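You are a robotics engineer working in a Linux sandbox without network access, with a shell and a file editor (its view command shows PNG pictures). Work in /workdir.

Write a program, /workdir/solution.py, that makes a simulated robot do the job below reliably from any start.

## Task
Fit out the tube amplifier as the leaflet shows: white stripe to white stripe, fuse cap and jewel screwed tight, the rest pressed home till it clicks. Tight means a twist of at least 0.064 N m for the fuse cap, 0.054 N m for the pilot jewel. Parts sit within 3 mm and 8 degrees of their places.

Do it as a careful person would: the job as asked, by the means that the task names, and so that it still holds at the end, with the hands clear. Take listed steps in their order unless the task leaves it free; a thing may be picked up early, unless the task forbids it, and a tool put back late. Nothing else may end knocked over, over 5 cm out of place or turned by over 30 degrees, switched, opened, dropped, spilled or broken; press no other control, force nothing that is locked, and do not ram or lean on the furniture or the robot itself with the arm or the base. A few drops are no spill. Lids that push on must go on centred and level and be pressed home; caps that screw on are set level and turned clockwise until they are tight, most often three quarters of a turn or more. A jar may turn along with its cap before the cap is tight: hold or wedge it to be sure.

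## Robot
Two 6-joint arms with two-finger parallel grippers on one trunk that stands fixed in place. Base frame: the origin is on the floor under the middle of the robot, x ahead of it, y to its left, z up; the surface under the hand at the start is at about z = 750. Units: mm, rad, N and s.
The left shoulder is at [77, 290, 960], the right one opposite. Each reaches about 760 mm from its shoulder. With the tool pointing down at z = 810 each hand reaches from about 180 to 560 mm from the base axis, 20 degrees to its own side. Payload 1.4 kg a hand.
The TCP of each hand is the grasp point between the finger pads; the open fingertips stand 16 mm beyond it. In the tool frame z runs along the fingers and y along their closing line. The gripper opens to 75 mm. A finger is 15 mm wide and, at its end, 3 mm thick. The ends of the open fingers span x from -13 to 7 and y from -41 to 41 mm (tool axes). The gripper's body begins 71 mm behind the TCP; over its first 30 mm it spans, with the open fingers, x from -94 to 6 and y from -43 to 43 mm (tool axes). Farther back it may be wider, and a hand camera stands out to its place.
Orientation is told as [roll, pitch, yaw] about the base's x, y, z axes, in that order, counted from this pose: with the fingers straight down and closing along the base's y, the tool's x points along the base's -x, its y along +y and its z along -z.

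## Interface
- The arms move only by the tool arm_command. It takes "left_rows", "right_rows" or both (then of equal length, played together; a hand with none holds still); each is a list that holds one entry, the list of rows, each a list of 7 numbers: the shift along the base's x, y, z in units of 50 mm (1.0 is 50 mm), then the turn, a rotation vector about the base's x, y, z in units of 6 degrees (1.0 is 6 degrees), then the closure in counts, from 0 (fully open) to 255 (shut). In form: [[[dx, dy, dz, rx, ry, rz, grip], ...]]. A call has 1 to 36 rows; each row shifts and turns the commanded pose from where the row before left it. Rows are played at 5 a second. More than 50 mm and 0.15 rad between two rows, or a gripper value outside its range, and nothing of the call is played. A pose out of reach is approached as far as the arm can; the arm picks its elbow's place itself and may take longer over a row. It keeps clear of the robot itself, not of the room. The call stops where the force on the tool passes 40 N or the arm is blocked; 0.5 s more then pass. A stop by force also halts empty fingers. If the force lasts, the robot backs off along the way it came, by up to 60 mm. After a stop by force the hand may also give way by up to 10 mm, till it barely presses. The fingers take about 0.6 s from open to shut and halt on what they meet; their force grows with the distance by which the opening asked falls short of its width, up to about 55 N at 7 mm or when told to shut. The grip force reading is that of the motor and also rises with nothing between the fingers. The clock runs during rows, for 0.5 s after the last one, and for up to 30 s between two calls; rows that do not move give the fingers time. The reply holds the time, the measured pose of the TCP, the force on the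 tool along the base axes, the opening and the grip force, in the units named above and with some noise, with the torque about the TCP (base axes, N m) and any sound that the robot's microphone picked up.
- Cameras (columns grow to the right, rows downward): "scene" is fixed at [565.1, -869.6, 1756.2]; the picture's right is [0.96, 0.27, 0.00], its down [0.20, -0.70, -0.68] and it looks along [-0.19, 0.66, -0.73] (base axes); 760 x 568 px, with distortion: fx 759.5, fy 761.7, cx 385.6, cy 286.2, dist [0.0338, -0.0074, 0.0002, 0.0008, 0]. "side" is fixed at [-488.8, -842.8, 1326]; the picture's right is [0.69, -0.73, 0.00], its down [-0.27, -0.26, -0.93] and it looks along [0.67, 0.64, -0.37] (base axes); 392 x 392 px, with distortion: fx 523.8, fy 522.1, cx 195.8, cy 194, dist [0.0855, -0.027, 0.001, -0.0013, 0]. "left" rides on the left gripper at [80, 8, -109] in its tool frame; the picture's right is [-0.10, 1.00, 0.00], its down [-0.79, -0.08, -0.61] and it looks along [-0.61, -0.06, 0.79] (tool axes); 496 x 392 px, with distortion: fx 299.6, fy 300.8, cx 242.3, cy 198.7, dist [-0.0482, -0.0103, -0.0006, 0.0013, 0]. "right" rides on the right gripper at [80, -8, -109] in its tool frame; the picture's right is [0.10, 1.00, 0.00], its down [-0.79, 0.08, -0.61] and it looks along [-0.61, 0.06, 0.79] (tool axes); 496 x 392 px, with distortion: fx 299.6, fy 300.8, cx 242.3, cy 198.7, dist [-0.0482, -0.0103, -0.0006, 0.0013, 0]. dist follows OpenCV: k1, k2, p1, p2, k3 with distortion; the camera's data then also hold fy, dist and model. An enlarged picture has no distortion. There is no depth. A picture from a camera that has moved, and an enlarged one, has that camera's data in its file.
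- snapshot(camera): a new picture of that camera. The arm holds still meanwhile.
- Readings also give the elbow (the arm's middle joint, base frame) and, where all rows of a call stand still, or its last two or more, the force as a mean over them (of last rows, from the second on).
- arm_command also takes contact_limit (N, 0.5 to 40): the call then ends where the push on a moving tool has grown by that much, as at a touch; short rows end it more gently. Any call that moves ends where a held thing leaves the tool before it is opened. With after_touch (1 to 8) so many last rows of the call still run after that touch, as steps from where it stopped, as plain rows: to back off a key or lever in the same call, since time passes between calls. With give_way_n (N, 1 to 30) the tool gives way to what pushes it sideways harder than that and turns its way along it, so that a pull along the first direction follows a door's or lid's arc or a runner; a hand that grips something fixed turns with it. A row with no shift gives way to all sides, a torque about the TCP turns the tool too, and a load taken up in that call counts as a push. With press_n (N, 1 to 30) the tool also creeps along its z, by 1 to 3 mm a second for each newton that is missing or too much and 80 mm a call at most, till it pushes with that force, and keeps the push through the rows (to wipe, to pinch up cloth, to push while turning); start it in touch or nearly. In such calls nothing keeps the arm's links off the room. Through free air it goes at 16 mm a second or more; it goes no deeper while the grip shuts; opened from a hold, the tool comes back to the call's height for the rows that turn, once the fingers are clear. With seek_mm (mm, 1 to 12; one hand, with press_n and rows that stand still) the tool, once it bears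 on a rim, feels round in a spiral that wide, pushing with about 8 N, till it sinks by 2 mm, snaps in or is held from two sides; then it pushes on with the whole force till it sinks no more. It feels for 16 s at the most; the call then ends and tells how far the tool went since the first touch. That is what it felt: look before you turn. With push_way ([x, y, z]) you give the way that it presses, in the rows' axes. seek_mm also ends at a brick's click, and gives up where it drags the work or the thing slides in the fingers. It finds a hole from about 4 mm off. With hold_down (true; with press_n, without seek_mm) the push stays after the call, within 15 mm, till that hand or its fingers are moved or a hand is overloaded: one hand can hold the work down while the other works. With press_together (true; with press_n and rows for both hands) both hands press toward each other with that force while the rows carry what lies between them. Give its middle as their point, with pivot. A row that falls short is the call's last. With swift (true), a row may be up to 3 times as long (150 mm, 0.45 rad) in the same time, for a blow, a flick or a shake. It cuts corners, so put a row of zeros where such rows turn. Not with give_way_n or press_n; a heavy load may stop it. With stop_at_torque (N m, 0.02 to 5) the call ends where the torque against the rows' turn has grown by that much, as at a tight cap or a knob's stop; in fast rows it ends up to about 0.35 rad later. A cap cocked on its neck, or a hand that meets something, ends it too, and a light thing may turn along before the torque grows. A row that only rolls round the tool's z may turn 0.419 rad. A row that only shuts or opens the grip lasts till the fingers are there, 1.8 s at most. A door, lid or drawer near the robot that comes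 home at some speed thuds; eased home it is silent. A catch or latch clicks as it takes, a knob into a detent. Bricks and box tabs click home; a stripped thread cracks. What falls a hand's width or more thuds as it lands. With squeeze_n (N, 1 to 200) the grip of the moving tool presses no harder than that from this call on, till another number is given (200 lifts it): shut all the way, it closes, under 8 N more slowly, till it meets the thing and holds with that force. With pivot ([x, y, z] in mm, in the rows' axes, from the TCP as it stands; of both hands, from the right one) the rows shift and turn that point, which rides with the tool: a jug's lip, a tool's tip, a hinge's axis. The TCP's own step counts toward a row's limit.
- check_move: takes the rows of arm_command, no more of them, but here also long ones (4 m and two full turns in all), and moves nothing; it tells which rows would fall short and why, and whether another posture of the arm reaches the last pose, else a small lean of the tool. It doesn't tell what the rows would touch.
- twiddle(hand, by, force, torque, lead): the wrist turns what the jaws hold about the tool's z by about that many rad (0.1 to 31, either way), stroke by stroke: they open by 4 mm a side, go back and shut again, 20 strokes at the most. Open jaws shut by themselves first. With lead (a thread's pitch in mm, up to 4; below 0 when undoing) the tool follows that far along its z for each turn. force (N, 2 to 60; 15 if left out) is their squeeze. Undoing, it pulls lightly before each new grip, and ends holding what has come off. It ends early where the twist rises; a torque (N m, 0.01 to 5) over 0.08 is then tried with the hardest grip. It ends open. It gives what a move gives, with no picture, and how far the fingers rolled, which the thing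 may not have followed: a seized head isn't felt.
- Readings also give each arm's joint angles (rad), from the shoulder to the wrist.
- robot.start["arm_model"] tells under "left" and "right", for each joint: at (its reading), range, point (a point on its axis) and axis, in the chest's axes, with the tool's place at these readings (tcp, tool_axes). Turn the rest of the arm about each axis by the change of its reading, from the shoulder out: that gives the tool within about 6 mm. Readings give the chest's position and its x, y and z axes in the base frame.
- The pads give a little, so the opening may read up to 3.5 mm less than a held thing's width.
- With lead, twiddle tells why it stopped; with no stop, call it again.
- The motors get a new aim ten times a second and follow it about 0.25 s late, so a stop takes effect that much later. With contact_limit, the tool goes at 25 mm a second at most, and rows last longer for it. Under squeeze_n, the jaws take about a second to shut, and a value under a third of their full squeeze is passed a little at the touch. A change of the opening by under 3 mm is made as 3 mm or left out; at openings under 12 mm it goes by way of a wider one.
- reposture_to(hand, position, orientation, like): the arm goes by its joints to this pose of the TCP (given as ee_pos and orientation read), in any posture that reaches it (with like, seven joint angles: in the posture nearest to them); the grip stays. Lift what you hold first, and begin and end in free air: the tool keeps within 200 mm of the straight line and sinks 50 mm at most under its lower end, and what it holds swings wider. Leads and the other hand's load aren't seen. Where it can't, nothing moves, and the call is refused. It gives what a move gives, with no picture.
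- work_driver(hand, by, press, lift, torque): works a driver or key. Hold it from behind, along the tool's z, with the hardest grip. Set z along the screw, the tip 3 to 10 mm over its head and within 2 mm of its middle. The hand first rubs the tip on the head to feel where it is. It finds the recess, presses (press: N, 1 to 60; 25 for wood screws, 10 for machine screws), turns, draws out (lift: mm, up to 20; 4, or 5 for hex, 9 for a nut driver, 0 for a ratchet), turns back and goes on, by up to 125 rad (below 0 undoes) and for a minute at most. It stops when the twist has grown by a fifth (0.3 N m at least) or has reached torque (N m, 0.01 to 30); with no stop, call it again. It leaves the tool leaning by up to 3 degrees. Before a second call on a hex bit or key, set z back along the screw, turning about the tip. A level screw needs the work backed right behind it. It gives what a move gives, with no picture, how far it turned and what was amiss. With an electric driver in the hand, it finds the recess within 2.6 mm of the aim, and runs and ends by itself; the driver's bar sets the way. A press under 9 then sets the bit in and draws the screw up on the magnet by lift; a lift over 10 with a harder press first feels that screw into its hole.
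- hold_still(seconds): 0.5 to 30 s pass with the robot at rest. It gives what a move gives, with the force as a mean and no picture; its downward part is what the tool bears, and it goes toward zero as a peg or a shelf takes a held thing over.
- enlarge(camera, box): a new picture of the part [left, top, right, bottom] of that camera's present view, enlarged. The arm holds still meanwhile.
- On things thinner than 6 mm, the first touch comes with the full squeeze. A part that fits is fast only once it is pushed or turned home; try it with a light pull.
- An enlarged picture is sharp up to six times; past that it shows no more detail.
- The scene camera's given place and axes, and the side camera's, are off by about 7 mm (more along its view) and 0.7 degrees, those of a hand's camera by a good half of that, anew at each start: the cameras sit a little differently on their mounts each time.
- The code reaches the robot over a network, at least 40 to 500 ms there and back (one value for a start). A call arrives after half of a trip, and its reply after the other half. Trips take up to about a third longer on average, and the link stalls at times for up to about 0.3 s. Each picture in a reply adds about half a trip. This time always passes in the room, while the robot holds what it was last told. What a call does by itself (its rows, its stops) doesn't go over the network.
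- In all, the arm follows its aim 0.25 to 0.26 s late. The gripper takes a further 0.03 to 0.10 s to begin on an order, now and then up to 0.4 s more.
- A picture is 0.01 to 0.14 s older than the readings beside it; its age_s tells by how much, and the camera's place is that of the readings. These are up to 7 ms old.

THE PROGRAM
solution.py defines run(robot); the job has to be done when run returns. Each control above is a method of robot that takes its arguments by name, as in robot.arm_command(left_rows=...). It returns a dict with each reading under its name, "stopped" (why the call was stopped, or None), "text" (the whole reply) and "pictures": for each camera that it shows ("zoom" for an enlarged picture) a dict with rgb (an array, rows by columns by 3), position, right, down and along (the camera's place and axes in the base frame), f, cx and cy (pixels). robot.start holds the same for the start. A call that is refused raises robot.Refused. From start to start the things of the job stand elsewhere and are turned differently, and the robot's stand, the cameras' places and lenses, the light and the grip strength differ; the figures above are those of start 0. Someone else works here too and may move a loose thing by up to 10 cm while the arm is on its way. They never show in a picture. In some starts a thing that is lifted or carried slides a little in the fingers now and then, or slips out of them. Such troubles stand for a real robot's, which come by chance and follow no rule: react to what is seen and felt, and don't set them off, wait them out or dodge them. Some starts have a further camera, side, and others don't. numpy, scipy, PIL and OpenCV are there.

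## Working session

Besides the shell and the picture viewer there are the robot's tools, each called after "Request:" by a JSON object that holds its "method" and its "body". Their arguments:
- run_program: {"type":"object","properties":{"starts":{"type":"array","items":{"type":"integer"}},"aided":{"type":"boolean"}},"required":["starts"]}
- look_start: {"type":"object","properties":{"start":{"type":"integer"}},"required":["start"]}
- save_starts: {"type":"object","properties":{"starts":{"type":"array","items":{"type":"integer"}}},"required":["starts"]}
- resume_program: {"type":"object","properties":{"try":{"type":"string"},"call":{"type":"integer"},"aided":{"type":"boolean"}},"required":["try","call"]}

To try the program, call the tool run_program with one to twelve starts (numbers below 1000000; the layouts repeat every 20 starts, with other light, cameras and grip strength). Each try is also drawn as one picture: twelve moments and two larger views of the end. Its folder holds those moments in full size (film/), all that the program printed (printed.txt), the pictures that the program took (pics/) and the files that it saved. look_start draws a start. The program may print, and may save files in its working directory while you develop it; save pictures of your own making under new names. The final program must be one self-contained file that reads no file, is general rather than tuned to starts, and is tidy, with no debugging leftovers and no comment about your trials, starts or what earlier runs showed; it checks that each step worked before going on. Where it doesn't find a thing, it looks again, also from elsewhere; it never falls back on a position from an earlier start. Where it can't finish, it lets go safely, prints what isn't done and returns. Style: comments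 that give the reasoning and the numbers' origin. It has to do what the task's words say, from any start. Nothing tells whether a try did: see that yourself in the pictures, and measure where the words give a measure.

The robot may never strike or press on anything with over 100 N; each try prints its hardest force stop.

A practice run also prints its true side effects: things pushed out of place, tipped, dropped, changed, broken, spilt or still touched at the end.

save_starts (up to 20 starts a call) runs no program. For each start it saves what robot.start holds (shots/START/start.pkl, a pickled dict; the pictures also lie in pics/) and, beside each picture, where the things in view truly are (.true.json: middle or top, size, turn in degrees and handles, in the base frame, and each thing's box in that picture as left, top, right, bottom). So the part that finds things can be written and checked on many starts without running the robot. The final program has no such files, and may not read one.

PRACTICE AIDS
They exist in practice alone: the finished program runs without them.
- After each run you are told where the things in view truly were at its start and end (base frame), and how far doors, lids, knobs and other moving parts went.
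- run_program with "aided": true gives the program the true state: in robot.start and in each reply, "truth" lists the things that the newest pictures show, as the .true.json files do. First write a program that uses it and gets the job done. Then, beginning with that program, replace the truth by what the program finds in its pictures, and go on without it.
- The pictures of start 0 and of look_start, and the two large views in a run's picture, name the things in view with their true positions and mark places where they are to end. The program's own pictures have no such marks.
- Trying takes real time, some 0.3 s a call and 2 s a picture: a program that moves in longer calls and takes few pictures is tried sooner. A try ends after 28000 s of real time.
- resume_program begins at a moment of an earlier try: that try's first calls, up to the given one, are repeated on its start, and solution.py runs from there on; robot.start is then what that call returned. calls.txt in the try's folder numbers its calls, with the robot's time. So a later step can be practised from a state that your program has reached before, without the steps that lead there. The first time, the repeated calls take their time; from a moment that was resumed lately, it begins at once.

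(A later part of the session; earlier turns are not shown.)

```bash
cd /workdir && cat src/5_bench.py src/6_hand.py src/7_find.py
```

```text
# ---------------------------------------------------------------------------------------------
# The bench: everything below works in the chassis frame
# ---------------------------------------------------------------------------------------------
STRAIGHT_EDGES = joined([line(corners + corners[:1], 6) for corners in (DECK_CORNERS, BOARD_CORNERS)])


class Bench:
    """Where the robot stands as seen from the chassis, and what stands on chassis and board."""

    def __init__(self, chassis):
        self.base = inv(chassis)
        self.things = list(SOCKETS.values())

    def edges(self, eye, in_front=()):
        """The edges of all that stands still, as far as an eye can see them."""
        points, ways = joined([STRAIGHT_EDGES] + [outline(thing, eye) for thing in self.things])
        shown = ~hidden(points, eye, self.things + list(in_front), BLOCKS)
        return points[shown], ways[shown]

    def solids(self, points, ignore=()):
        """For each solid on the bench: how far beside it the points are, and the height of its top."""
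        yield np.zeros(len(points)), 0.0
        for low, high in BLOCKS:
            yield norm(np.maximum(np.maximum(low - points, points - high), 0)[:, :2], axis=1), high[2]
        for thing in self.things:
            if thing not in ignore:
                out = norm(points[:, :2] - thing.pose[:2, 3], axis=1)
                for radius, _, top in thing.shape.drums + thing.shape.glass:
                    yield np.maximum(out - radius, 0), thing.pose[2, 3] + top

    def gaps(self, points, ignore=()):
        """How near the points come to each solid."""
        return np.array([np.hypot(beside, np.maximum(points[:, 2] - top, 0)).min()
                         for beside, top in self.solids(points, ignore)])

    def lift(self, points, margin):
        """How far the points have to be raised to be a margin clear of everything."""
        return max(top + margin - points[beside < margin, 2].min(initial=np.inf)
                   for beside, top in self.solids(points))


def in_view(pictures, placing, points, ways):
    """For each picture, the points of a placed model that it shows."""
    spots = carry(placing, points)
    views = []
    for picture in pictures:
        shown = (spots[:, 2] > 30) & picture.clear(picture.project(spots))
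        views.append((picture, points[shown], ways[shown]))
    return views


def place_camera(pictures, camera, pivot, covariance, edges, coarse=True):
    """Corrects a camera's pose by the edges in its pictures. It gives the fit, whose step
    (about the pivot) is the camera's, and the corrected pose."""
    def edges_in_view(placing):
        points, ways = edges(pivot + inv(placing)[:3, 3])
        return in_view(pictures, placing, points - pivot, ways)

    found = fit(edges_in_view, inv(camera) @ pose(pivot), covariance, coarse)
    undone = inv(moved(np.eye(4), found.step))
    found.step = change(np.eye(4), undone)
    return found, pose(pivot) @ undone @ pose(-pivot) @ camera


def place_thing(pictures, camera, thing, covariance, others=(), blocks=(), coarse=True):
    """Corrects a thing's pose by its edges. The covariance is in the thing's own frame."""
    def edges_in_view(placing):
        placed = Thing(thing.shape, camera @ placing)
        points, ways = outline(placed, camera[:3, 3])
        shown = ~hidden(points, camera[:3, 3], [placed, *others], blocks)
        return in_view(pictures, placing, carry(inv(placed.pose), points[shown]), ways[shown] @ placed.pose[:3, :3])

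    found = fit(edges_in_view, inv(camera) @ thing.pose, covariance, coarse)
    return found, thing.pose @ moved(np.eye(4), found.step)


def mark_turn(picture, camera, thing, within, others=(), blocks=()):
    """By how much (rad) a thing's stripe or pointer is turned from where its pose puts it, or
    None if it doesn't show within so many degrees. The marks are 1.6 to 3.6 mm wide."""
    x, z, sign = thing.shape.mark
    degrees = np.arange(-180, 180)
    points = carry(thing.pose, np.c_[x * np.cos(np.radians(degrees)), x * np.sin(np.radians(degrees)), 0 * degrees + z])
    pixels = picture.project(carry(inv(camera), points))
    tone = sign * picture.at(cv2.GaussianBlur(picture.tone, (0, 0), 1.5), pixels).min(1)
    shown = picture.clear(pixels) & ~hidden(points, camera[:3, 3], [thing, *others], blocks)
    flank = int(np.degrees(3.8 / abs(x)))
    contrast = tone - np.maximum(np.roll(tone, flank), np.roll(tone, -flank))
    contrast *= shown & np.roll(shown, flank) & np.roll(shown, -flank)
    peak = np.argmax(contrast * (abs(degrees) <= within))
    near = peak + np.arange(-flank, flank + 1)
    # White on black gives a contrast of 5 to 9. A mark that is partly hidden reads askew.
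    if contrast[peak] < 2.0 or not shown[(peak + np.array([-1.5, 1.5]) * flank).astype(int) % 360].all():
        return None
    return np.radians(near[contrast[near % 360] > contrast[peak] / 2].mean() - 180)

# ---------------------------------------------------------------------------------------------
# One hand with its camera
# ---------------------------------------------------------------------------------------------
class Hand:
    def __init__(self, robot, bench, side):
        self.robot, self.bench, self.side = robot, bench, side
        self.reply = robot.start
        self.linkage = Linkage(robot.start, side, bench.base)
        self.error = PoseError(self.linkage)
        self.last_look = None                    # (joint angles, what the learnt error missed there)
        self.aim = self.read                     # the commanded pose, which the arm trails
        self.closure = 0
        self.clicked = False
        self.held = None                         # a Thing whose pose is in the tool frame
        camera = Picture(robot.start["pictures"][side]).told
        self.mount = inv(self.read) @ bench.base @ camera

    # --- readings ---
    def reading(self, name):
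        return np.array(self.reply[f"{self.side}_{name}"], float)

    @property
    def angles(self):
        return self.reading("joint angles")[self.linkage.joints]

    @property
    def read(self):
        axes = Rotation.from_euler("xyz", self.reading("orientation")).as_matrix() @ FINGERS_DOWN
        return self.bench.base @ pose(self.reading("ee_pos"), axes)

    def offset(self, angles):
        """The step from read to true pose. Near the last look, that look counts in full."""
        step = self.error.predict(angles)[0]
        if self.last_look:
            step = step + self.last_look[1] * np.exp(-0.5 * (norm(angles - self.last_look[0]) / 0.3) ** 2)
        return step

    @property
    def tool(self):
        """The best estimate of the tool's true pose."""
        return moved(self.read, self.offset(self.angles))

    @property
    def camera(self):
        return self.tool @ self.mount

    @property
    def part(self):
        """The best estimate of the held part's true pose."""
        return self.tool @ self.held.pose

    def aim_for(self, goal):
        """What the tool's pose will read when it truly is at the goal."""
        angles = self.linkage.solve(moved(goal, -self.offset(self.angles)), self.angles)[0]
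        return moved(goal, -self.offset(angles))

    def room(self, goal, force=0.0):
        """How far (rad) the tightest joint stays from its limit at a goal."""
        aim = self.aim_for(goal)
        return self.linkage.solve(self.linkage.pushing(aim, force) if force else aim)[1]

    # --- moving ---
    def steer(self, aims, speed=150.0, rest=1, **options):
        """Leads the command through poses at a speed (mm/s; a turn counts with a 300 mm lever).
        It gives why it was stopped, or None."""
        rows = []
        for aim in aims:
            step = change(self.aim, aim)
            count = int(max(1, np.ceil(max(norm(step[:3]), 300 * norm(step[3:])) / (0.2 * speed))))
            shift, spin = np.reshape(step, (2, 3)) @ self.bench.base[:3, :3] / count
            rows += [[*(shift / 50).tolist(), *(spin / np.radians(6)).tolist(), self.closure]] * count
            self.aim = aim
        rows += [[0.0] * 6 + [self.closure]] * rest
        for first in range(0, len(rows), 36):
            self.reply = self.robot.arm_command(**{f"{self.side}_rows": [rows[first:first + 36]]}, **options)
            self.clicked |= any(sound in str(self.reply.get("heard")) for sound in ("snap", "click"))
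            stop = self.reply["stopped"] or ("out of reach" if "out of reach" in self.reply["text"] else None)
            if stop:
                self.aim = self.read
                return stop
        return None

    def glide(self, aims, speed=150.0):
        """Steers where nothing should be in the way."""
        stop = self.steer(aims, speed)
        if stop:
            raise Trouble(f"the {self.side} arm was stopped on its way ({stop})")

    def set_opening(self, width, **options):
        self.closure = int(np.clip(round(255 * (1 - width / 75)), 0, 255))
        self.steer([], rest=2, **options)

    def go(self, goal, within=5.0, speed=150.0, tries=4):
        """Moves the tool to a pose. Friction leaves the arm short of each command by a few mm,
        so what is left over is commanded again."""
        for _ in range(tries):
            step = change(self.read, self.aim_for(goal))
            if max(norm(step[:3]), 80 * norm(step[3:])) < within:
                return
            self.glide([moved(self.aim, step)], speed)

    def route(self, start, goal, points):
        """Poses that lead from above the start to above the goal in an arch, with the points
        (tool frame) 15 mm clear of all things."""
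        step = change(start, goal)
        shares = np.linspace(0, 1, 2 + int(norm(step[:2]) / 15 + norm(step[3:]) / 0.15))
        poses = [moved(start, share * step) for share in shares]
        lifts = np.array([max(0, self.bench.lift(carry(each, points), 15)) for each in poses])
        lifts = maximum_filter1d(lifts, 3)       # also between the poses
        corners = [0]
        while corners[-1] < len(poses) - 1:      # a string pulled taut over the heights
            here = corners[-1]
            slopes = (lifts[here + 1:] - lifts[here]) / (shares[here + 1:] - shares[here])
            corners.append(len(poses) - 1 - np.argmax(slopes[::-1] > slopes.max() - 1e-6))
        return [raised(poses[k], lifts[k]) for k in corners]

    def travel(self, goal):
        """Goes to a pose, or as low over it as is clear, over the things on the bench."""
        points = np.vstack([gripper(self.reading("opening"))] + ([surface(self.held)] if self.held else []))
        first, *others = self.route(self.tool, goal, points)
        self.go(first, 6, speed=80, tries=2)
        sag = raised(np.eye(4), 3.0)
        self.glide([sag @ self.aim_for(each) for each in others], 180)

    # --- seeing ---
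    def picture(self, about=None, width=100.0):
        """The camera's whole view, or an enlargement of so many mm about a point (tool frame)."""
        if about is None:
            picture = Picture(self.robot.snapshot(camera=self.side)["pictures"][self.side])
        else:
            whole = Picture(self.robot.start["pictures"][self.side])
            spot = carry(inv(self.mount), about)
            half = np.minimum(whole.size / whole.size[0] * whole.focal[0] * width / 2 / spot[2], whole.size / 2 - 1)
            middle = np.clip(whole.project(spot), half, whole.size - 1 - half)
            box = np.rint(np.r_[middle - half, middle + half]).astype(int).tolist()
            picture = Picture(self.robot.enlarge(camera=self.side, box=box)["pictures"]["zoom"])
        body = [(x, y, -58) for x in (6, -94) for y in (-70, 70)]
        for corners in fingers(np.vstack([FINGER_FAR, FINGER_NEAR, FINGER_ROOT]), self.reading("opening")) + [body]:
            picture.cover(carry(inv(self.mount), corners))
        return picture

    def look(self, about=None, width=100.0):
        """Takes pictures, finds the tool's true pose from the bench's edges in them, and gives them."""
        self.steer([])                           # the arm creeps for a moment after a move
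        pictures = [self.picture()]
        if about is not None:
            pictures.append(self.picture(carry(inv(self.tool), about), width))
        guess, covariance = self.tool, 2 * self.error.predict(self.angles)[1]
        in_front = [Thing(self.held.shape, guess @ self.held.pose)] if self.held else []
        found, camera = place_camera(pictures, guess @ self.mount, guess[:3, 3], covariance,
                                     lambda eye: self.bench.edges(eye, in_front))
        if found.share > 0.4 and found.count > 60:
            step = change(self.read, camera @ inv(self.mount))
            self.error.add(self.angles, step, inv(found.information / 4 + inv(4 * covariance)))
            self.last_look = self.angles, step - self.error.predict(self.angles)[0]
        return pictures

    def calibrate(self):
        """Finds how the camera sits on the gripper from the fingers' outline. The mount is told
        only to about 4 mm and 0.4 degrees; several openings tell depth from sideways shift."""
        edges = joined([line(FINGER_FAR, 2), line(FINGER_NEAR, 2)])
        shots = []
        for width in (18, 45, 75):
            self.set_opening(width)
            points = np.vstack(fingers(edges[0], self.reading("opening")))
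            ways = np.vstack(fingers(edges[1], 0))
            for picture in (self.picture(), self.picture((0, 0, 0), width + 50)):
                picture.covered[:] = 0
                shots.append((picture, points - self.mount[:3, 3], ways))
        found = fit(lambda placing: [in_view([picture], placing, points, ways)[0] for picture, points, ways in shots],
                    inv(self.mount) @ pose(self.mount[:3, 3]), spread(4, 0.35))
        if found.share < 0.5:
            raise Trouble(f"the {self.side} camera does not show its fingers clearly")
        self.mount = pose(self.mount[:3, 3]) @ inv(moved(np.eye(4), found.step)) @ pose(-self.mount[:3, 3]) @ self.mount


# ---------------------------------------------------------------------------------------------
# Finding the chassis and the parts
# ---------------------------------------------------------------------------------------------
BOARD_TOP = 760.0                                # base frame: a 10 mm board on the table at 750
SIGHT = 280.0                                    # farther to a camera's side, parts hide each other


def placings_at(spots, angles=0.0):
    """Upright poses at these spots, turned by these angles."""
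    placings = np.tile(np.eye(4), (len(spots), 1, 1))
    placings[:, :3, :3], placings[:, :3, 3] = turn(np.outer(angles, UP)), spots
    return placings


def best_apart(spots, costs, distance, count):
    """The indices of the cheapest spots that lie a distance apart."""
    costs, chosen = np.array(costs), []
    while len(chosen) < count and np.isfinite(costs.min()):
        chosen.append(costs.argmin())
        costs[norm(spots - spots[chosen[-1]], axis=1) < distance] = np.inf
    return chosen


def find_chassis(picture):
    """The chassis' pose in the base frame, or None. Its edges are tried at all places within
    the arms' reach, lying more or less across; the best few are then fitted."""
    bench, eye = Bench(np.eye(4)), picture.told[:3, 3]
    x, y, yaw = np.mgrid[200:620:12, -300:301:12, -0.7:0.71:0.05].reshape(3, -1)
    placings = placings_at(np.c_[x, y, 0 * x + BOARD_TOP], yaw)
    points, ways = bench.edges(eye - placings[:, :3, 3].mean(0))
    thin = slice(None, None, len(points) // 150)
    costs = np.concatenate([mismatch(picture, inv(picture.told) @ some, points[thin], ways[thin], 12)
                            for some in np.array_split(placings, 100)])
    share, seen = 0, None
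    for placing in placings[best_apart(np.c_[x, y, 400 * yaw], costs, 30, 4)]:
        found = fit(lambda guess: in_view([picture], guess, *bench.edges(inv(guess)[:3, 3])),
                    inv(picture.told) @ placing, spread(10, 3))
        if found.share > share:
            share, seen = found.share, placing @ moved(np.eye(4), found.step)
    if share < 0.58:                             # clutter alone confirms up to half of the edges
        return None
    # The table is level: what the chassis seems to lean is the camera's error.
    level = turn(change(np.eye(4), seen)[5] * UP)
    return pose(eye + level @ seen[:3, :3].T @ (seen[:3, 3] - eye), level)


def tints(picture, camera, spots):
    """The picture's lightness and redness, counted from those of the board at these spots."""
    logs = np.log(cv2.GaussianBlur(picture.rgb, (0, 0), 0.8) + 5)
    layer = np.dstack([logs.mean(2), logs[..., 0] - logs[..., 2]])
    pixels = picture.project(carry(inv(camera), spots))
    return layer - np.median(picture.at(layer, pixels[picture.clear(pixels)]), axis=0)


def likeness(picture, camera, tint, kind, spots):
    """How much the picture looks like a part of this kind, by edges and by colour, at each of
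    some spots close together: 0 to 1, or NaN where it is out of view."""
    middle, eye = spots.mean(0), camera[:3, 3]
    if norm(middle[:2] - eye[:2]) > SIGHT:
        return np.full(len(spots), np.nan)
    thing = Thing(kind.standing, pose(middle))
    points, ways = outline(thing, eye)
    shown = ~hidden(points, eye, [thing])
    points, ways = points[shown][::2] - middle, ways[shown][::2]
    in_sight = picture.clear(picture.project(carry(inv(camera), spots[:, None] + points))).mean(1) > 0.75
    like = 1 - mismatch(picture, inv(camera) @ placings_at(spots), points, ways, 4)
    for radius, height, *paint in kind.paint:
        ring = circle(radius, height)[0]
        ring = ring[~hidden(ring + middle, eye, [thing])]
        if len(ring) < 4:                        # from right above, a band doesn't show
            return np.full(len(spots), np.nan)
        pixels = picture.project(carry(inv(camera), spots[:, None] + ring))
        # Shade changes the lightness more than the redness; print and glints spoil some points.
        misses = norm((picture.at(tint, pixels) - paint) / (1.0, 0.6), axis=2)
        like *= np.exp(-np.percentile(misses, 40, axis=1) ** 2 / 0.5)
    return np.where(in_sight, like, np.nan)


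def find_parts(views, bench, wanted):
    """Finds parts of the wanted kinds on the board; a view is a picture and its camera's pose.
    Each kind is tried every 2.5 mm, and the best matches claim their spots first."""
    fixed = [thing for thing in bench.things if not thing.kind]
    tiles = [np.array([x, y, 0]) + np.mgrid[0:30:2.5, 0:30:2.5, 0:1].reshape(3, -1).T
             for x in range(-105, 105, 30) for y in range(-375, 375, 30)]
    tiles = [tile for tile in tiles if (abs(tile[:, :2]) > BLOCKS[0, 1, :2] + 5).any(1).any()]
    spots = np.vstack(tiles)
    layers = [tints(picture, camera, spots) for picture, camera in views]
    matches = []
    for kind in dict.fromkeys(wanted):
        likes = np.array([np.concatenate([likeness(*view, tint, kind, tile) for tile in tiles])
                          for view, tint in zip(views, layers)])
        # A match that is seen from two sides counts for more than one seen once.
        likes = np.nansum(likes, axis=0) / (np.isfinite(likes).sum(0) + 0.2)
        matches += [(likes[k], kind, spots[k]) for k in best_apart(spots, -likes, 15, wanted.count(kind) + 3)]
    parts = []
    for like, kind, spot in sorted(matches, key=lambda match: -match[0]):
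        part = Thing(kind.standing, pose(spot), kind)
        free = all(norm(spot[:2] - other.pose[:2, 3]) > kind.shape.radius + other.shape.radius - 5
                   for other in parts + fixed)
        needed = sum(other.kind is kind for other in parts) < wanted.count(kind)
        if like > 0.25 and free and needed and confirm(views, part, parts + fixed):
            parts.append(part)
    for part in parts:                           # once more, now that it is known what hides what
        confirm(views, part, [other for other in parts + fixed if other is not part])
    return parts


def confirm(views, part, others):
    """Fits a part's edges in each view and puts it at the mean place. False if none fits."""
    fits = [place_thing([picture], camera, part, spread((3, 3, 0.1), 0.05), others, BLOCKS)
            for picture, camera in views if norm(part.pose[:2, 3] - camera[:2, 3]) < SIGHT]
    fits = [(found.count * found.share ** 4, seen[:3, 3]) for found, seen in fits if found.share > 0.6]
    if fits:
        weights, spots = zip(*fits)
        part.pose = pose(np.average(spots, 0, weights) * (1, 1, 0))
    return bool(fits)
```

```bash
cd /workdir && cat src/8_job.py
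```

```text
# ---------------------------------------------------------------------------------------------
# Fitting one part
# ---------------------------------------------------------------------------------------------
def attitude(tilt, yaw):
    """The tool's axes with the fingers leaning forward by tilt and turned by yaw (degrees)."""
    return Rotation.from_euler("xyz", [0, -tilt, yaw], degrees=True).as_matrix() @ FINGERS_DOWN


def grasp(part, tilt, yaw):
    """The tool's pose for a part that stands upright. Its axis crosses the middle of the pads'
    ends, 8 mm beyond the TCP."""
    tool = pose(axes=attitude(tilt, yaw)) @ pose((0, 0, -8))
    lowest = carry(tool, [(6, 0, TIP), (-5, 0, TIP)])[:, 2].min()
    return pose(part.pose[:3, 3] + (part.kind.tips - lowest) * UP) @ tool


def spun(matrix, angle):
    """The pose turned about its own z."""
    return matrix @ pose(axes=turn(angle * UP))


class Fitting:
    """Takes one part from the board and makes it fast on its socket."""
    # Fingers slip at about 1.1 times their squeeze, and a push is stopped at 40 N.
    SQUEEZE = {"click": 45, "thread": 40, "loose": 20}
    PUSHES = (4, 10, 15, 20, 24, 28, 32, 36, 40)
    TWIST = 0.1                # N m beyond the wrist's friction; 0.064 and 0.054 are asked for

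    def __init__(self, hand, part, socket):
        self.hand, self.bench, self.part, self.kind = hand, hand.bench, part, part.kind
        self.socket = socket
        self.goal = socket.pose                  # the part's place, as if it stood on the deck
        self.width = 2 * self.kind.shape.radius
        self.tilt = self.yaw = None
        self.ring = None                         # the part's ring, once it is empty

    def place(self, height):
        """The tool's pose that holds the part upright with its foot so high over the goal."""
        return raised(self.goal, height) @ inv(self.hand.held.pose)

    @property
    def foot(self):
        return self.hand.part[2, 3] - self.goal[2, 3]

    @property
    def heading(self):
        """The tool's yaw in degrees."""
        return np.degrees(np.arctan2(-self.hand.tool[0, 1], self.hand.tool[1, 1]))

    @property
    def approach(self):
        """The foot's height at which the part meets the first thing on its way down."""
        tops = [thing.pose[2, 3] + thing.shape.height - DECK for thing in self.bench.things
                if thing is not self.socket and norm(thing.pose[:2, 3] - self.socket.pose[:2, 3]) < 5]
        return max(tops + [self.kind.mouth])

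    # --- planning ---
    def rate(self, tilt, yaw):
        """What speaks against an attitude: little room for the fingers, and a poor view."""
        take = grasp(self.part, tilt, yaw)
        leave = raised(self.goal, self.kind.seat) @ inv(self.part.pose) @ take
        cost = 0.03 * abs(tilt - 18) + 0.006 * abs(yaw)
        for tool, thing, extra in ((take, self.part, 14), (leave, self.socket, 10)):
            gaps = self.bench.gaps(carry(tool, gripper(self.width + extra)), [thing])
            cost += 10 * np.exp(-gaps / 3).sum() if gaps.min() > 1 else np.inf
            eye = (raised(tool, 15) @ self.hand.mount)[:3, 3]
            others = [other for other in self.bench.things if norm(other.pose[:2, 3] - thing.pose[:2, 3]) > 5]
            cost += 2 * hidden(carry(thing.pose, circle(12, 14)[0]), eye, others, BLOCKS).mean()
        if self.kind.ring and self.kind.shape.mark:                  # a stripe shows only from the front
            cost += 4 * max(0, 0.65 + unit(carry(inv(self.goal), eye)[:2])[0])
        return cost

    def reaches(self, tilt, yaw):
        take = grasp(self.part, tilt, yaw)
        held = Thing(self.kind.shape, inv(take) @ self.part.pose)
        leave = raised(self.goal, self.kind.seat) @ inv(held.pose)
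        if self.hand.room(leave, self.PUSHES[-1] if self.kind.fixing == "click" else 0) < 0.05:
            return False
        points = np.vstack([gripper(self.width), surface(held)])
        way = self.hand.route(take, raised(leave, self.approach - self.kind.seat + 15), points)
        return all(self.hand.room(each) > 0.1 for each in [take, raised(leave, self.kind.shape.height), *way])

    def plan(self):
        """Chooses the attitude, and gives its cost. Screwing needs the tool upright."""
        tilts = (0,) if self.kind.fixing == "thread" else (10, 15, 20, 25, 30, 35, 40)
        options = sorted((self.rate(tilt, yaw), tilt, yaw) for tilt in tilts for yaw in range(-75, 76, 15))
        for cost, self.tilt, self.yaw in options:
            if cost < np.inf and self.reaches(self.tilt, self.yaw):
                return cost
        return np.inf

    # --- seeing ---
    def look_at(self, matrix):
        """A look with a close-up of the part, as if it had this pose."""
        height = self.kind.shape.height
        return self.hand.look(carry(matrix, 0.4 * height * UP), 0.8 * height + 45)

    def others(self):
        return [thing for thing in self.bench.things if thing is not self.part]

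    def see_standing(self, slack):
        """Measures the part where it stands on the board, within some mm of where it was."""
        pictures = self.look_at(self.part.pose)
        found, seen = place_thing(pictures, self.hand.camera, self.part, spread((slack, slack, 0.15), 0.1),
                                  self.others(), BLOCKS)
        if found.share < 0.4:
            raise Trouble(f"the {self.kind.name} is no longer where it stood")
        self.part.pose = pose(seen[:3, 3] * (1, 1, 0), self.part.pose[:3, :3])
        if self.kind.shape.mark:
            turned = mark_turn(pictures[1], self.hand.camera, self.part, 180, self.others(), BLOCKS)
            self.part.pose = spun(self.part.pose, turned or 0)

    def see_held(self, resting_at=None):
        """Measures how the part sits in the fingers. One view tells its distance poorly, so a
        slide is taken only if it explains the pictures better. Where the part rests on
        something, its height is known, and with that its distance."""
        hand = self.hand
        pictures = self.look_at(hand.part)
        if hand.reading("opening") < self.width - 4:
            raise Trouble(f"the {self.kind.name} slipped out of the fingers")
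        guess = Thing(self.kind.shape, hand.part)
        near, far = spread((0.6, 0.6, 0.6), (0.8, 0.8, 0.1)), spread((2.5, 2.5, 6), (4, 4, 0.1))
        if resting_at is not None:
            guess.pose, near = raised(guess.pose, resting_at - self.foot), spread((1.5, 1.5, 0.25), (1.5, 1.5, 0.1))
        fits = [place_thing(pictures, hand.camera, guess, covariance, self.others(), BLOCKS, coarse)
                for covariance, coarse in ((near, False), (far, True))]
        found, seen = fits[int(fits[1][0].share > fits[0][0].share + 0.1)]
        if found.share > 0.35:
            hand.held.pose = inv(hand.tool) @ seen
        return pictures

    def match_stripes(self, picture):
        """Reads both stripes from one picture, so that the goal brings one over the other.
        Up to 3 degrees from what was known before are the reading's own noise."""
        hand = self.hand
        held = Thing(self.kind.shape, hand.part)

        def correction(thing):
            others = [other for other in [held, *self.bench.things] if other is not thing]
            turned = thing.shape.mark and mark_turn(picture, hand.camera, thing, 25, others, BLOCKS)
            return turned if turned and abs(turned) > np.radians(3) else 0

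        hand.held.pose = spun(hand.held.pose, correction(held))
        self.goal = spun(self.socket.pose, correction(self.socket))

    # --- doing ---
    def shut(self, squeeze=None):
        self.hand.set_opening(0, squeeze_n=squeeze or self.SQUEEZE[self.kind.fixing])
        if abs(self.hand.reading("opening") - self.width + 1) > 3:
            raise Trouble(f"the fingers did not close on the {self.kind.name}")

    def take(self):
        hand, part = self.hand, self.part
        over = self.kind.shape.height - self.kind.tips + 12
        hand.set_opening(self.width + 14)
        hand.travel(raised(grasp(part, self.tilt, self.yaw), over))
        hand.look()
        hand.go(raised(grasp(part, self.tilt, self.yaw), over), 3)
        self.see_standing(3)
        hand.go(raised(grasp(part, self.tilt, self.yaw), over - 6), 1.5)
        hand.go(grasp(part, self.tilt, self.yaw), 1.5, speed=60)
        self.see_standing(0.5)
        hand.go(grasp(part, self.tilt, self.yaw), 1.2, speed=60)
        self.shut()
        self.see_standing(0.7)
        hand.held = Thing(self.kind.shape, inv(hand.tool) @ part.pose)
        self.bench.things.remove(part)
        if self.kind.ring:
            self.ring = Thing(self.kind.ring, part.pose)
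            self.bench.things.append(self.ring)
        hand.glide([raised(hand.aim, 25)], 50)

    def come_down(self, height):
        """Lines the part up just over a height. It sinks in short steps and is corrected on the
        way: a joint that turns back first has to cross 2 to 3 mm of friction and play."""
        hand = self.hand
        for above, look in ((12, True), (9, False), (6.5, False), (4.5, True), (3, False), (1.8, False)):
            if above < 12 and self.foot < height + above + 0.5:
                above = max(self.foot - height - 0.5, 1.0)
            hand.go(self.place(height + above), 0.4, speed=50, tries=1)
            if look:
                pictures = self.see_held()
                if self.socket and self.kind.shape.mark and above == 12:
                    self.match_stripes(pictures[1])

    def enter(self, mouth):
        """Gets the part past a rim at this height. The play is only about 0.4 mm; a part that comes
        down on the rim is led round in growing circles under a light push until it drops in."""
        hand = self.hand
        for _ in range(5):
            self.come_down(mouth)
            hand.glide([raised(hand.aim, mouth - 3 - self.foot)], 15)
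            for radii in ((2, 4.5), (4.5, 6.5), (6.5, 8), None):
                if self.foot < mouth - 1.5:
                    return
                if radii:
                    self.circle(mouth, 2.5, *radii)
            self.see_held(resting_at=mouth)
            hand.glide([hand.aim_for(self.place(mouth + 14))], 40)
        raise Trouble(f"the {self.kind.name} does not go in")

    def circle(self, height, force, first, last):
        """Two rounds of the command about the place. Some 3 mm of its radius go into friction."""
        hand = self.hand
        middle = hand.linkage.pushing(hand.aim_for(self.place(height)), force, hand.angles)
        hand.glide([pose(radius * np.array([np.cos(angle), np.sin(angle), 0])) @ middle for radius, angle in
                    zip(np.linspace(first, last, 16), np.arange(16) * np.pi / 4)] + [middle], 40)

    def push(self, height, *forces):
        """Leads the push on a part at this height through these forces."""
        hand = self.hand
        aim = hand.aim_for(self.place(height))
        return hand.steer([hand.linkage.pushing(aim, force, hand.angles) for force in forces], 50)

    def press(self):
        """Pushes harder step by step until the part clicks, and eases off again. The links bend
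        by about 0.3 mm for each newton; a part that reads farther off is slipping."""
        hand, seat = self.hand, self.kind.seat
        for attempt in range(3):
            if attempt:
                self.regrip(seat + 1, self.yaw, squeeze=200)
                self.circle(seat, 8, 4, 6)
            for force in self.PUSHES:
                stop = self.push(seat, force)
                astray = norm(hand.part[:2, 3] - self.goal[:2, 3]) > 4 + 0.4 * force or self.foot < seat - 4 - 0.3 * force
                if hand.clicked or stop or astray:
                    break
            self.push(seat, *np.arange(0 if stop else force - 6, 0, -6), 0)
            if hand.clicked:
                return
        raise Trouble(f"the {self.kind.name} did not click")

    def roll(self, height, yaw, force=0, **options):
        """Turns the upright tool about the socket's axis. The readings' error changes with the
        wrist's angle, so the way is led through a pose every 8 degrees."""
        hand = self.hand
        way = np.linspace((self.heading, force), (yaw, 0), 2 + int(abs(yaw - self.heading) / 8))[1:]
        return hand.steer([hand.linkage.pushing(hand.aim_for(self.astride(height, each)), push, hand.angles)
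                           for each, push in way], 220, **options)

    def astride(self, height, yaw):
        """The grasp on the part where it stands in its socket."""
        return grasp(Thing(self.kind.shape, raised(self.socket.pose, height), self.kind), self.tilt, yaw)

    def regrip(self, height, yaw, squeeze=None):
        """Lets go of the part in its socket and takes hold of it anew."""
        hand = self.hand
        hand.held = None
        hand.set_opening(self.width + 12)
        if abs(yaw - self.heading) > 10:
            self.roll(height, yaw)
        if norm(hand.angles - hand.last_look[0]) > 0.15:
            hand.look()
        hand.go(self.astride(height, yaw), 1.2)
        self.shut(squeeze)
        hand.held = Thing(self.kind.shape, inv(hand.tool) @ raised(self.goal, height))

    def screw(self):
        """Clockwise strokes until the twist stops one, and the next one too as soon as it starts.
        The fingers slip before they can strip the thread."""
        hand, height = self.hand, self.kind.seat + 1.5

        def free(yaw):
            tool = self.astride(height, yaw)
            return hand.room(tool) > 0.12 and self.bench.gaps(carry(tool, gripper(self.width + 12))).min() > 2

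        first = last = self.yaw
        while first < 75 and free(first + 15):
            first += 15
        while last > -105 and free(last - 15):
            last -= 15
        snug = False
        for _ in range(20):
            stop = self.roll(height, last, 2.5, stop_at_torque=self.TWIST) or ""
            if snug and "torque" in stop and self.heading > first - 30:
                # A stop lets the wrist spring back, so the last twist is a clockwise one.
                self.roll(height, self.heading - 15)
                return
            snug = "torque" in stop
            self.regrip(height, first)
        raise Trouble(f"the {self.kind.name} does not get tight")

    def let_go(self):
        hand = self.hand
        hand.held = None
        hand.set_opening(self.width + 10)
        hand.glide([raised(hand.aim, self.kind.shape.height - self.kind.tips + 15)], 50)

    def put_back(self):
        """Stands the part where it came from or, failing that, on what is under it."""
        hand, rim = self.hand, self.kind.ring.height if self.ring else 0
        self.socket, self.goal = None, self.part.pose
        try:
            hand.glide([raised(hand.aim, self.kind.shape.height)], 50)
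            hand.travel(self.place(rim + 15))
            hand.look()
            if self.ring:
                self.enter(rim)
                self.bench.things.remove(self.ring)
            else:
                self.come_down(0)
            self.push(0, 2, 0)
            self.bench.things.append(self.part)
        except Trouble:
            hand.steer([raised(hand.aim, -self.foot)], contact_limit=6)
        self.let_go()

    def check(self):
        """Looks, if need be twice, whether the part sits where it should."""
        seated = Thing(self.kind.shape, raised(self.goal, self.kind.seat))
        others = self.others()
        self.bench.things.append(seated)
        for _ in range(2):
            pictures = self.look_at(seated.pose)
            found, _ = place_thing(pictures, self.hand.camera, seated, spread((0.4, 0.4, 3), 0.5), others, BLOCKS)
            if found.share > 0.3 and norm(found.step[:3]) < 2:
                return
            self.hand.glide([raised(self.hand.aim, 20)])
        raise Trouble(f"the {self.kind.name} does not sit at its place")

    def bring(self):
        """Takes the part and gets it into its socket. If that fails, it is stood back."""
        hand = self.hand
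        try:
            self.take()
            hand.travel(self.place(self.approach + 15))
            hand.look()
            hand.clicked = False
            if self.approach > self.kind.mouth:
                self.come_down(self.approach)
            self.enter(self.kind.mouth)
        except Trouble:
            if hand.held and hand.reading("opening") > self.width - 4:
                self.put_back()
            else:
                self.let_go()
            raise

    def fasten(self):
        """Makes the part fast, and lets go of it whether that works or not."""
        try:
            if self.kind.fixing == "click":
                self.press()
            elif self.kind.fixing == "thread":
                self.push(self.kind.seat + 2, 4)
                self.screw()
            else:
                self.push(self.kind.seat, 4, 0)
        finally:
            self.let_go()
        self.check()
```

```bash
cd /workdir && cat src/9_run.py dev.py exp.py summ.py ph.sh logs.py lib.py t.py t2.py
```

```text
# ---------------------------------------------------------------------------------------------
# The whole job
# ---------------------------------------------------------------------------------------------
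def locate_chassis(robot):
    """What the cameras agree on. If none shows the chassis, the hands look from 50 mm aside."""
    shots = robot.start["pictures"]
    for aside in (None, (-1, 0), (1, 0), (0, 1), (0, -1)):
        if aside:
            there, back = ([[[way * aside[0], way * aside[1], 0, 0, 0, 0, 0]] * 2] for way in (0.5, -0.5))
            robot.arm_command(left_rows=there, right_rows=there)
            shots = {name: robot.snapshot(camera=name)["pictures"][name] for name in shots}
            robot.arm_command(left_rows=back, right_rows=back)
        seen = [find_chassis(Picture(shot)) for shot in shots.values()]
        steps = [change(np.eye(4), chassis) for chassis in seen if chassis is not None]
        if steps:
            return moved(np.eye(4), np.median(steps, axis=0))
    raise Trouble("no camera shows the chassis")


class Job:
    # Where the left hand looks at its end of the board from (x, y, z, tilt, yaw); the right
    # hand's places are their mirror images. The first one is also where a hand waits.
    VIEWPOINTS = ((-65, 275, 195, 3, 0), (10, 280, 180, 10, 0), (-70, 235, 190, 10, 30), (-40, 320, 190, 5, -20))

    def __init__(self, robot, todo):
        self.todo = todo
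        self.bench = Bench(locate_chassis(robot))
        self.hands = [Hand(robot, self.bench, side) for side in ("left", "right")]
        self.busy = None                         # the hand that is not at its waiting place

    def send(self, hand, viewpoint):
        x, y, z, tilt, yaw = viewpoint
        side = 1 if hand.side == "left" else -1
        hand.travel(pose((x, side * y, z), attitude(tilt, side * yaw)))

    def use(self, hand):
        """Only one hand is over the chassis at a time."""
        if self.busy and self.busy is not hand:
            self.send(self.busy, self.VIEWPOINTS[0])
        self.busy = hand

    def survey(self):
        """Finds the parts that are still to be fitted, from two viewpoints or else from four."""
        wanted, views = [kind for kind, _ in self.todo], []
        for viewpoints in (self.VIEWPOINTS[:2], self.VIEWPOINTS[2:]):
            for hand in self.hands:
                self.use(hand)
                hand.set_opening(75)
                for viewpoint in viewpoints:
                    self.send(hand, viewpoint)
                    views.append((hand.look()[0], hand.camera))
            parts = find_parts(views, self.bench, wanted)
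            self.bench.things = [thing for thing in self.bench.things if not thing.kind] + parts
            if len(parts) == len(wanted):
                return

    def choose(self, kind, socket):
        """The easiest part of a kind, for the hand on its side or else for the other one."""
        parts = [thing for thing in self.bench.things if thing.kind is kind]
        for far in (False, True):
            options = [Fitting(self.hands[int((part.pose[1, 3] < 0) != far)], part, socket) for part in parts]
            costs = [option.plan() for option in options]
            if min(costs, default=np.inf) < np.inf:
                return options[int(np.argmin(costs))]
        raise Trouble(f"no {kind.name} is in sight and within reach")

    def fit_next(self):
        """Fits the leaflet's next part. If it can't be brought, the board is looked over anew."""
        kind, name = self.todo[0]
        for tries_left in (2, 1, 0):
            try:
                fitting = self.choose(kind, SOCKETS[name])
                self.use(fitting.hand)
                fitting.bring()
                break
            except Trouble as trouble:
                if not tries_left:
                    raise
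                print(f"Looking again, as {trouble}.")
                self.survey()
        fitting.fasten()
        self.todo.pop(0)

    def run(self):
        for hand in self.hands:
            hand.calibrate()
            hand.look()
        try:
            self.survey()
            while self.todo:
                self.fit_next()
        finally:
            self.use(None)


def run(robot):
    todo = list(LEAFLET)
    try:
        Job(robot, todo).run()
    except (Trouble, robot.Refused) as trouble:
        print(f"Stopped, as {trouble}.")
    if todo:
        print("Not done: " + "; ".join(f"{kind.name} ({name})" for kind, name in todo))
    else:
        print("All parts are fitted.")

# ======================= development only =======================
import pickle, os, time, traceback
np.set_printoptions(precision=2, suppress=True, linewidth=200)
class Rec:
    def __init__(s, robot):
        s.robot = robot; s.start = robot.start; s.log = []; s.Refused = robot.Refused
    def __getattr__(s, name):
        def f(**kw):
            t = time.time(); r = getattr(s.robot, name)(**kw); r['real'] = time.time() - t
            for p in r.get('pictures', {}).values(): p['n'] = len(s.log) + 1
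            s.log.append((name, kw, r)); return r
        return f
    def save(s):
        L = [(n, kw, {k: ({c: {a: b for a, b in p.items() if a != 'rgb'} for c, p in v.items()} if k == 'pictures' else v) for k, v in r.items()}) for n, kw, r in s.log]
        pickle.dump((s.start, L), open('log.pkl', 'wb'))
REC = None
_print = print; LOGF = None
def print(*a, **k):
    _print(*a, **k, file=LOGF, flush=True) if LOGF else _print(*a, **k)
def deg(step): return np.r_[step[:3], np.degrees(step[3:])]
OVER = [0]
def overlay(views, placing, tag, out='.'):
    ims = []
    for pic, pts, ways in views:
        im = cv2.resize(np.clip(pic.rgb[..., ::-1], 0, 255).astype(np.uint8), None, fx=1.5, fy=1.5, interpolation=cv2.INTER_CUBIC)
        for u in pic.project(carry(placing, pts)):
            cv2.circle(im, tuple(np.round(((u + .5) * 1.5 - .5) * 16).astype(int)), 12, (0, 255, 0), -1, cv2.LINE_AA, 4)
        ims.append(im)
    H = max(i.shape[0] for i in ims)
    ims = [np.pad(i, ((0, H - i.shape[0]), (0, 0), (0, 0))) for i in ims][:4]
    OVER[0] += 1
    cv2.imwrite(f'{out}/ov{OVER[0]:03d}_{tag}.jpg', np.hstack(ims), [cv2.IMWRITE_JPEG_QUALITY, 88])
_fit = fit
OUT = '.'; VERB = True; DRAW = True
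def fit(edges_in_view, guess, covariance, coarse=True):
    import sys
    t = time.time(); r = _fit(edges_in_view, guess, covariance, coarse)
    who = sys._getframe(1).f_code.co_name + '/' + sys._getframe(2).f_code.co_name
    placing = guess @ moved(np.eye(4), r.step)
    if DRAW: overlay(edges_in_view(placing), placing, who.replace('/', '-'), OUT)
    sd = deg(np.sqrt(np.diag(inv(r.information + inv(covariance)))))
    if VERB: print(f'   fit ov{OVER[0]:03d} #{len(REC.log) if REC else 0} {who} step {deg(r.step)} sd {sd} share {r.share:.2f} n {r.count} {time.time() - t:.1f}s')
    return r
def show(h, tag=''):
    r = h.reply; T = h.tool
    e = np.degrees(Rotation.from_matrix(T[:3, :3] @ FINGERS_DOWN).as_euler('xyz'))
    print(f"#{len(REC.log)} {tag} t {r['time_s']} tool {T[:3, 3]} {e} F {h.reading('force')} T {h.reading('wrist_torque')} op {h.reading('opening')} gf {h.reading('gripper_force')} {r['stopped'] or ''}")
def said(h):
    print('   SAID:', ' | '.join(l for l in h.reply['text'].split('\n') if not l.startswith(('left_', 'right_', 'chest', 'time_s'))))
TRUE_PARTS = [('fuse', 388, 195), ('fuse cap', 328, 195), ('jewel', 328, 257)] + [('knob', 328, y) for y in (-235, -297, -359)] + \
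    [('preamp tube', 392, y) for y in (-235, -297, -359)] + [('shield', 456, y) for y in (-235, -297, -359)] + \
    [('power tube', 454, 257), ('power tube', 454, 319), ('filter can', 388, 319), ('rectifier', 454, 195)]
KINDS = {k.name: k for k, _ in LEAFLET}
def true_bench():
    b = Bench(pose((392, -20, 759.8))); parts = []
    for k, x, y in TRUE_PARTS:
        t = Thing(KINDS[k].standing, pose((x - 392, y + 20, 0)), KINDS[k]); parts.append(t); b.things.append(t)
    return b, parts
CUR = [None]
_steer = Hand.steer
def steer(h, aims, *a, **k):
    import sys
    r = _steer(h, aims, *a, **k); f = sys._getframe(1); names = []
    while f and len(names) < 3:
        if f.f_code.co_name not in ('glide', '<listcomp>'): names.append(f.f_code.co_name)
        f = f.f_back
    if names[0] == 'look': return r
    c = CUR[0]
    if c and c.hand is not h: c = None
    if c and h.held: P = h.part; d = deg(change(c.goal, P)); w = 'part'
    elif c and c.tilt is not None and c.part in h.bench.things: d = deg(change(grasp(c.part, c.tilt, c.yaw), h.tool)); w = 'grip'
    else: T = h.tool; d = np.r_[T[:3, 3], np.degrees(Rotation.from_matrix(T[:3, :3] @ FINGERS_DOWN).as_euler('xyz'))]; w = 'tool'
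    F = lambda v, n=1: ' '.join(f'{x:.{n}f}' for x in v)
    print(f"#{len(REC.log)} {'<'.join(names)} t{h.reply['time_s']:.0f} {w} [{F(d[:3])}] [{F(d[3:])}] lag [{F(change(h.read, h.aim)[:3], 0)}] F [{F(h.reading('force'), 0)}] Tz {h.reading('wrist_torque')[2]:.2f} op {h.reading('opening')} {h.reply.get('heard', '')} {r or ''}")
    return r
Hand.steer = steer
_mark = mark_turn
def mark_turn(*a, **k):
    r = _mark(*a, **k); print('   mark', None if r is None else round(np.degrees(r), 1)); return r
_run = run
_bring = Fitting.bring
def bring(j):
    print('=====', j.kind.name, j.hand.side, j.part.pose[:2, 3], j.tilt, j.yaw, 't', j.hand.reply['time_s']); CUR[0] = j
    return _bring(j)
Fitting.bring = bring
_fasten = Fitting.fasten
def fasten(j):
    _fasten(j); print('DONE', j.kind.name); CUR[0] = None
Fitting.fasten = fasten
_init = Trouble.__init__
def tinit(e, *a): _init(e, *a); print('TROUBLE', *a); _print('TROUBLE', *a, len(REC.log))
Trouble.__init__ = tinit
_find = find_parts
def find_parts(views, bench, wanted):
    global DRAW, VERB
    pickle.dump(([({k: v for k, v in p.__dict__.items() if k != '_distances'}, c) for p, c in views]), open(f'views{len(REC.log)}.pkl', 'wb'))
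    keep = DRAW, VERB; DRAW = VERB = False; parts = _find(views, bench, wanted); DRAW, VERB = keep
    T = true_bench()[1]
    print('SURVEY', len(parts), 'of', len(wanted), [round(float(min(norm(q.pose[:2, 3] - p.pose[:2, 3]) for q in T if q.kind is p.kind)), 1) for p in parts])
    return parts
_locate = locate_chassis
def locate_chassis(robot):
    c = _locate(robot); print('CHASSIS', deg(change(pose((392, -20, 759.8)), c))); return c
def run(robot):
    global REC, LOGF
    LOGF = open('dev.txt', 'w')
    REC = Rec(robot)
    t0 = time.time()
    try: main(REC)
    except Exception: print(traceback.format_exc()); _print(traceback.format_exc()[-600:])
    finally: REC.save(); print('real time', round(time.time() - t0), 'in calls', round(sum(l[2]['real'] for l in REC.log)))
def main(robot):
    _run(robot)
import sys, re, glob
def parts(d):
    txt = open(d + '/dev.txt').read(); return txt.split('=====')
AB = {'fuse': 'Fu', 'fuse cap': 'Cap', 'jewel': 'Jw', 'knob': 'K', 'preamp tube': 'V', 'shield': 'S', 'power tube': 'P', 'filter can': 'Can', 'rectifier': 'R'}
PUSHES = (4, 10, 15, 20, 24, 28, 32, 36, 40)
for d in sorted(sum([glob.glob(f'/workdir/runs/{int(a.split(":")[0]):03d}_start{(a.split(":") + ["*"])[1]}') for a in sys.argv[1:]], [])):
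    head, *P = parts(d); out = []
    for p in P:
        name = re.match(r' (.*?) (left|right)', p).group(1)
        att = len(re.findall(r'^#\d+ enter<bring', p, re.M)); circ = len(re.findall(r'^#\d+ circle<enter', p, re.M))
        s = f'{AB[name]}:{(att + 1) // 2}/{circ}'
        pr = re.findall(r'^#\d+ push<press.*F \[\S+ \S+ (\S+)\].*op \S+ (.*)$', p, re.M)
        for f, h in pr:
            if 'snap' in h: s += f' {f}N'
        if len(re.findall(r'regrip<press', p)): s += ' RETRY'
        if name in ('fuse cap', 'jewel'):
            r = re.findall(r'^#\d+ roll<screw.*$', p, re.M); s += ' ' + ''.join('T' if 'torque' in x else '.' for x in r)
        c = re.findall(r'check step \[(.*?)\].*share (\S+)', p)
        if c:
            v = [float(x) for x in c[-1][0].split()]
            if len(c) > 1 or float(c[-1][1]) < 0.55 or max(map(abs, v[:3])) > 1.2: s += f' chk{len(c)}({c[-1][1]} z{v[2]:.1f})'
        for t in re.findall(r'^TROUBLE (.*)', p, re.M): s += f' !!{t[:60]}'
        for t in re.findall(r'op \S+ (thud|crack|\w+) ', p):
            if t not in ('snap',): s += f' <{t}>'
        if 'DONE' not in p: s += ' NOTDONE'
        out.append(s)
    print(d.split('/')[-1], re.findall(r'SURVEY (\d+)', head), re.findall(r'^TROUBLE (.*)', head, re.M) or '', ' | '.join(out), re.findall(r'real time (\d+)', P[-1] if P else head), 'CRASH' if 'Traceback' in open(d + '/dev.txt').read() else '')
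#!/bin/bash
# ph.sh run_start kindregex linesregex
awk -v k="$2" '/^=====/{on=($0~k)} on' runs/$1/dev.txt | grep -E "=====|TROUBLE|DONE|$3" | sed -E 's/<run(<main)?//;s/<main//'
import pickle,glob,cv2,sys,numpy as np
from mont import mont
def load(run,rgb=True):
    run,_,st=str(run).partition(':');d=sorted(glob.glob(f'/workdir/runs/{int(run):03d}_start{st or chr(42)}'))[0]
    start,L=pickle.load(open(d+'/log.pkl','rb'))
    F=sorted([f for f in glob.glob(d+'/pics/*.png') if not f.split('/')[-1].startswith('000')],key=lambda f:int(f.split('/')[-1].split('_')[0]));k=0
    for n,kw,r in L:
        for p in r.get('pictures',{}).values():
            if n in('snapshot','enlarge'):
                p['file']=F[k];k+=1
                if rgb: p['rgb']=cv2.imread(p['file'])[...,::-1].copy()
    return start,L
if __name__=='__main__':
    # logs.py run cols width n1 n2 ...  (nearest picture at or before my call number)
    s,L=load(sys.argv[1],False);ims=[]
    for a in sys.argv[4:]:
        n=int(a)
        while not L[n-1][2].get('pictures') or L[n-1][0] not in('snapshot','enlarge'): n-=1
        im=cv2.imread(list(L[n-1][2]['pictures'].values())[0]['file']);cv2.putText(im,str(n),(3,18),0,.7,(0,255,255),2);ims.append(im)
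    mont(ims,'/workdir/tmp/a.png',int(sys.argv[2]),int(sys.argv[3]))
import glob
_src = ''.join(open(f).read() for f in sorted(glob.glob('/workdir/src/*.py')))
exec(compile(_src, 'src', 'exec'))
np.set_printoptions(precision=2, suppress=True, linewidth=200)
from sv import *
import lib, time, sys, pickle, glob
def loadviews(f):
    V = []
    for d, c in pickle.load(open(f, 'rb')):
        p = Picture.__new__(Picture); p.__dict__.update(d); p._distances = None; V.append((p, c))
    return V
if __name__ == '__main__':
  for f in sys.argv[1:]:
    V = loadviews(f)
    t = time.time(); parts = find_parts(V, Bench(np.eye(4)), [k for k, _ in LEAFLET])
    T = true_parts(); errs = [min([norm(q.pose[:2, 3] - p.pose[:2, 3]) for p in parts if q.kind is p.kind] + [99]) for q in T]
    print(f, len(parts), f'{time.time() - t:.1f}s', 'err', np.array(errs).round(1))
    g = np.mgrid[-100:100:5, -370:370:5, 0:1].reshape(3, -1).T; g = g[abs(g[:, 1]) > 175]
    tt = [tints(p, c, g) for p, c in V]
    sp = np.mgrid[-1:1.1:1, -1:1.1:1, 0:1].reshape(3, -1).T
    print('   ', [(q.kind.name[:5], [round(float(x), 2) for x in [np.max(likeness(p, c, ti, q.kind, q.pose[:3, 3] + sp)) for (p, c), ti in zip(V, tt)] if np.isfinite(x)]) for q in T])
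from sv import *
import pickle, time
st = pickle.load(open('shots/0/start.pkl', 'rb'))
class R: start = st
j = Job.__new__(Job); j.bench = Bench(pose((392, -20, 759.8))); j.hands = [Hand(R, j.bench, s) for s in ('left', 'right')]
j.bench.things += true_parts()
for kind, name in LEAFLET:
    t = time.time(); f = j.choose(kind, SOCKETS[name]); print(kind.name, name, f.hand.side, f.part.pose[:2, 3], f.tilt, f.yaw, round(f.rate(f.tilt, f.yaw), 2), round(time.time() - t, 1))
    j.bench.things.remove(f.part); j.bench.things.append(Thing(kind.shape, raised(f.goal, kind.seat)))
    if kind.ring: j.bench.things.append(Thing(kind.ring, f.part.pose))
```

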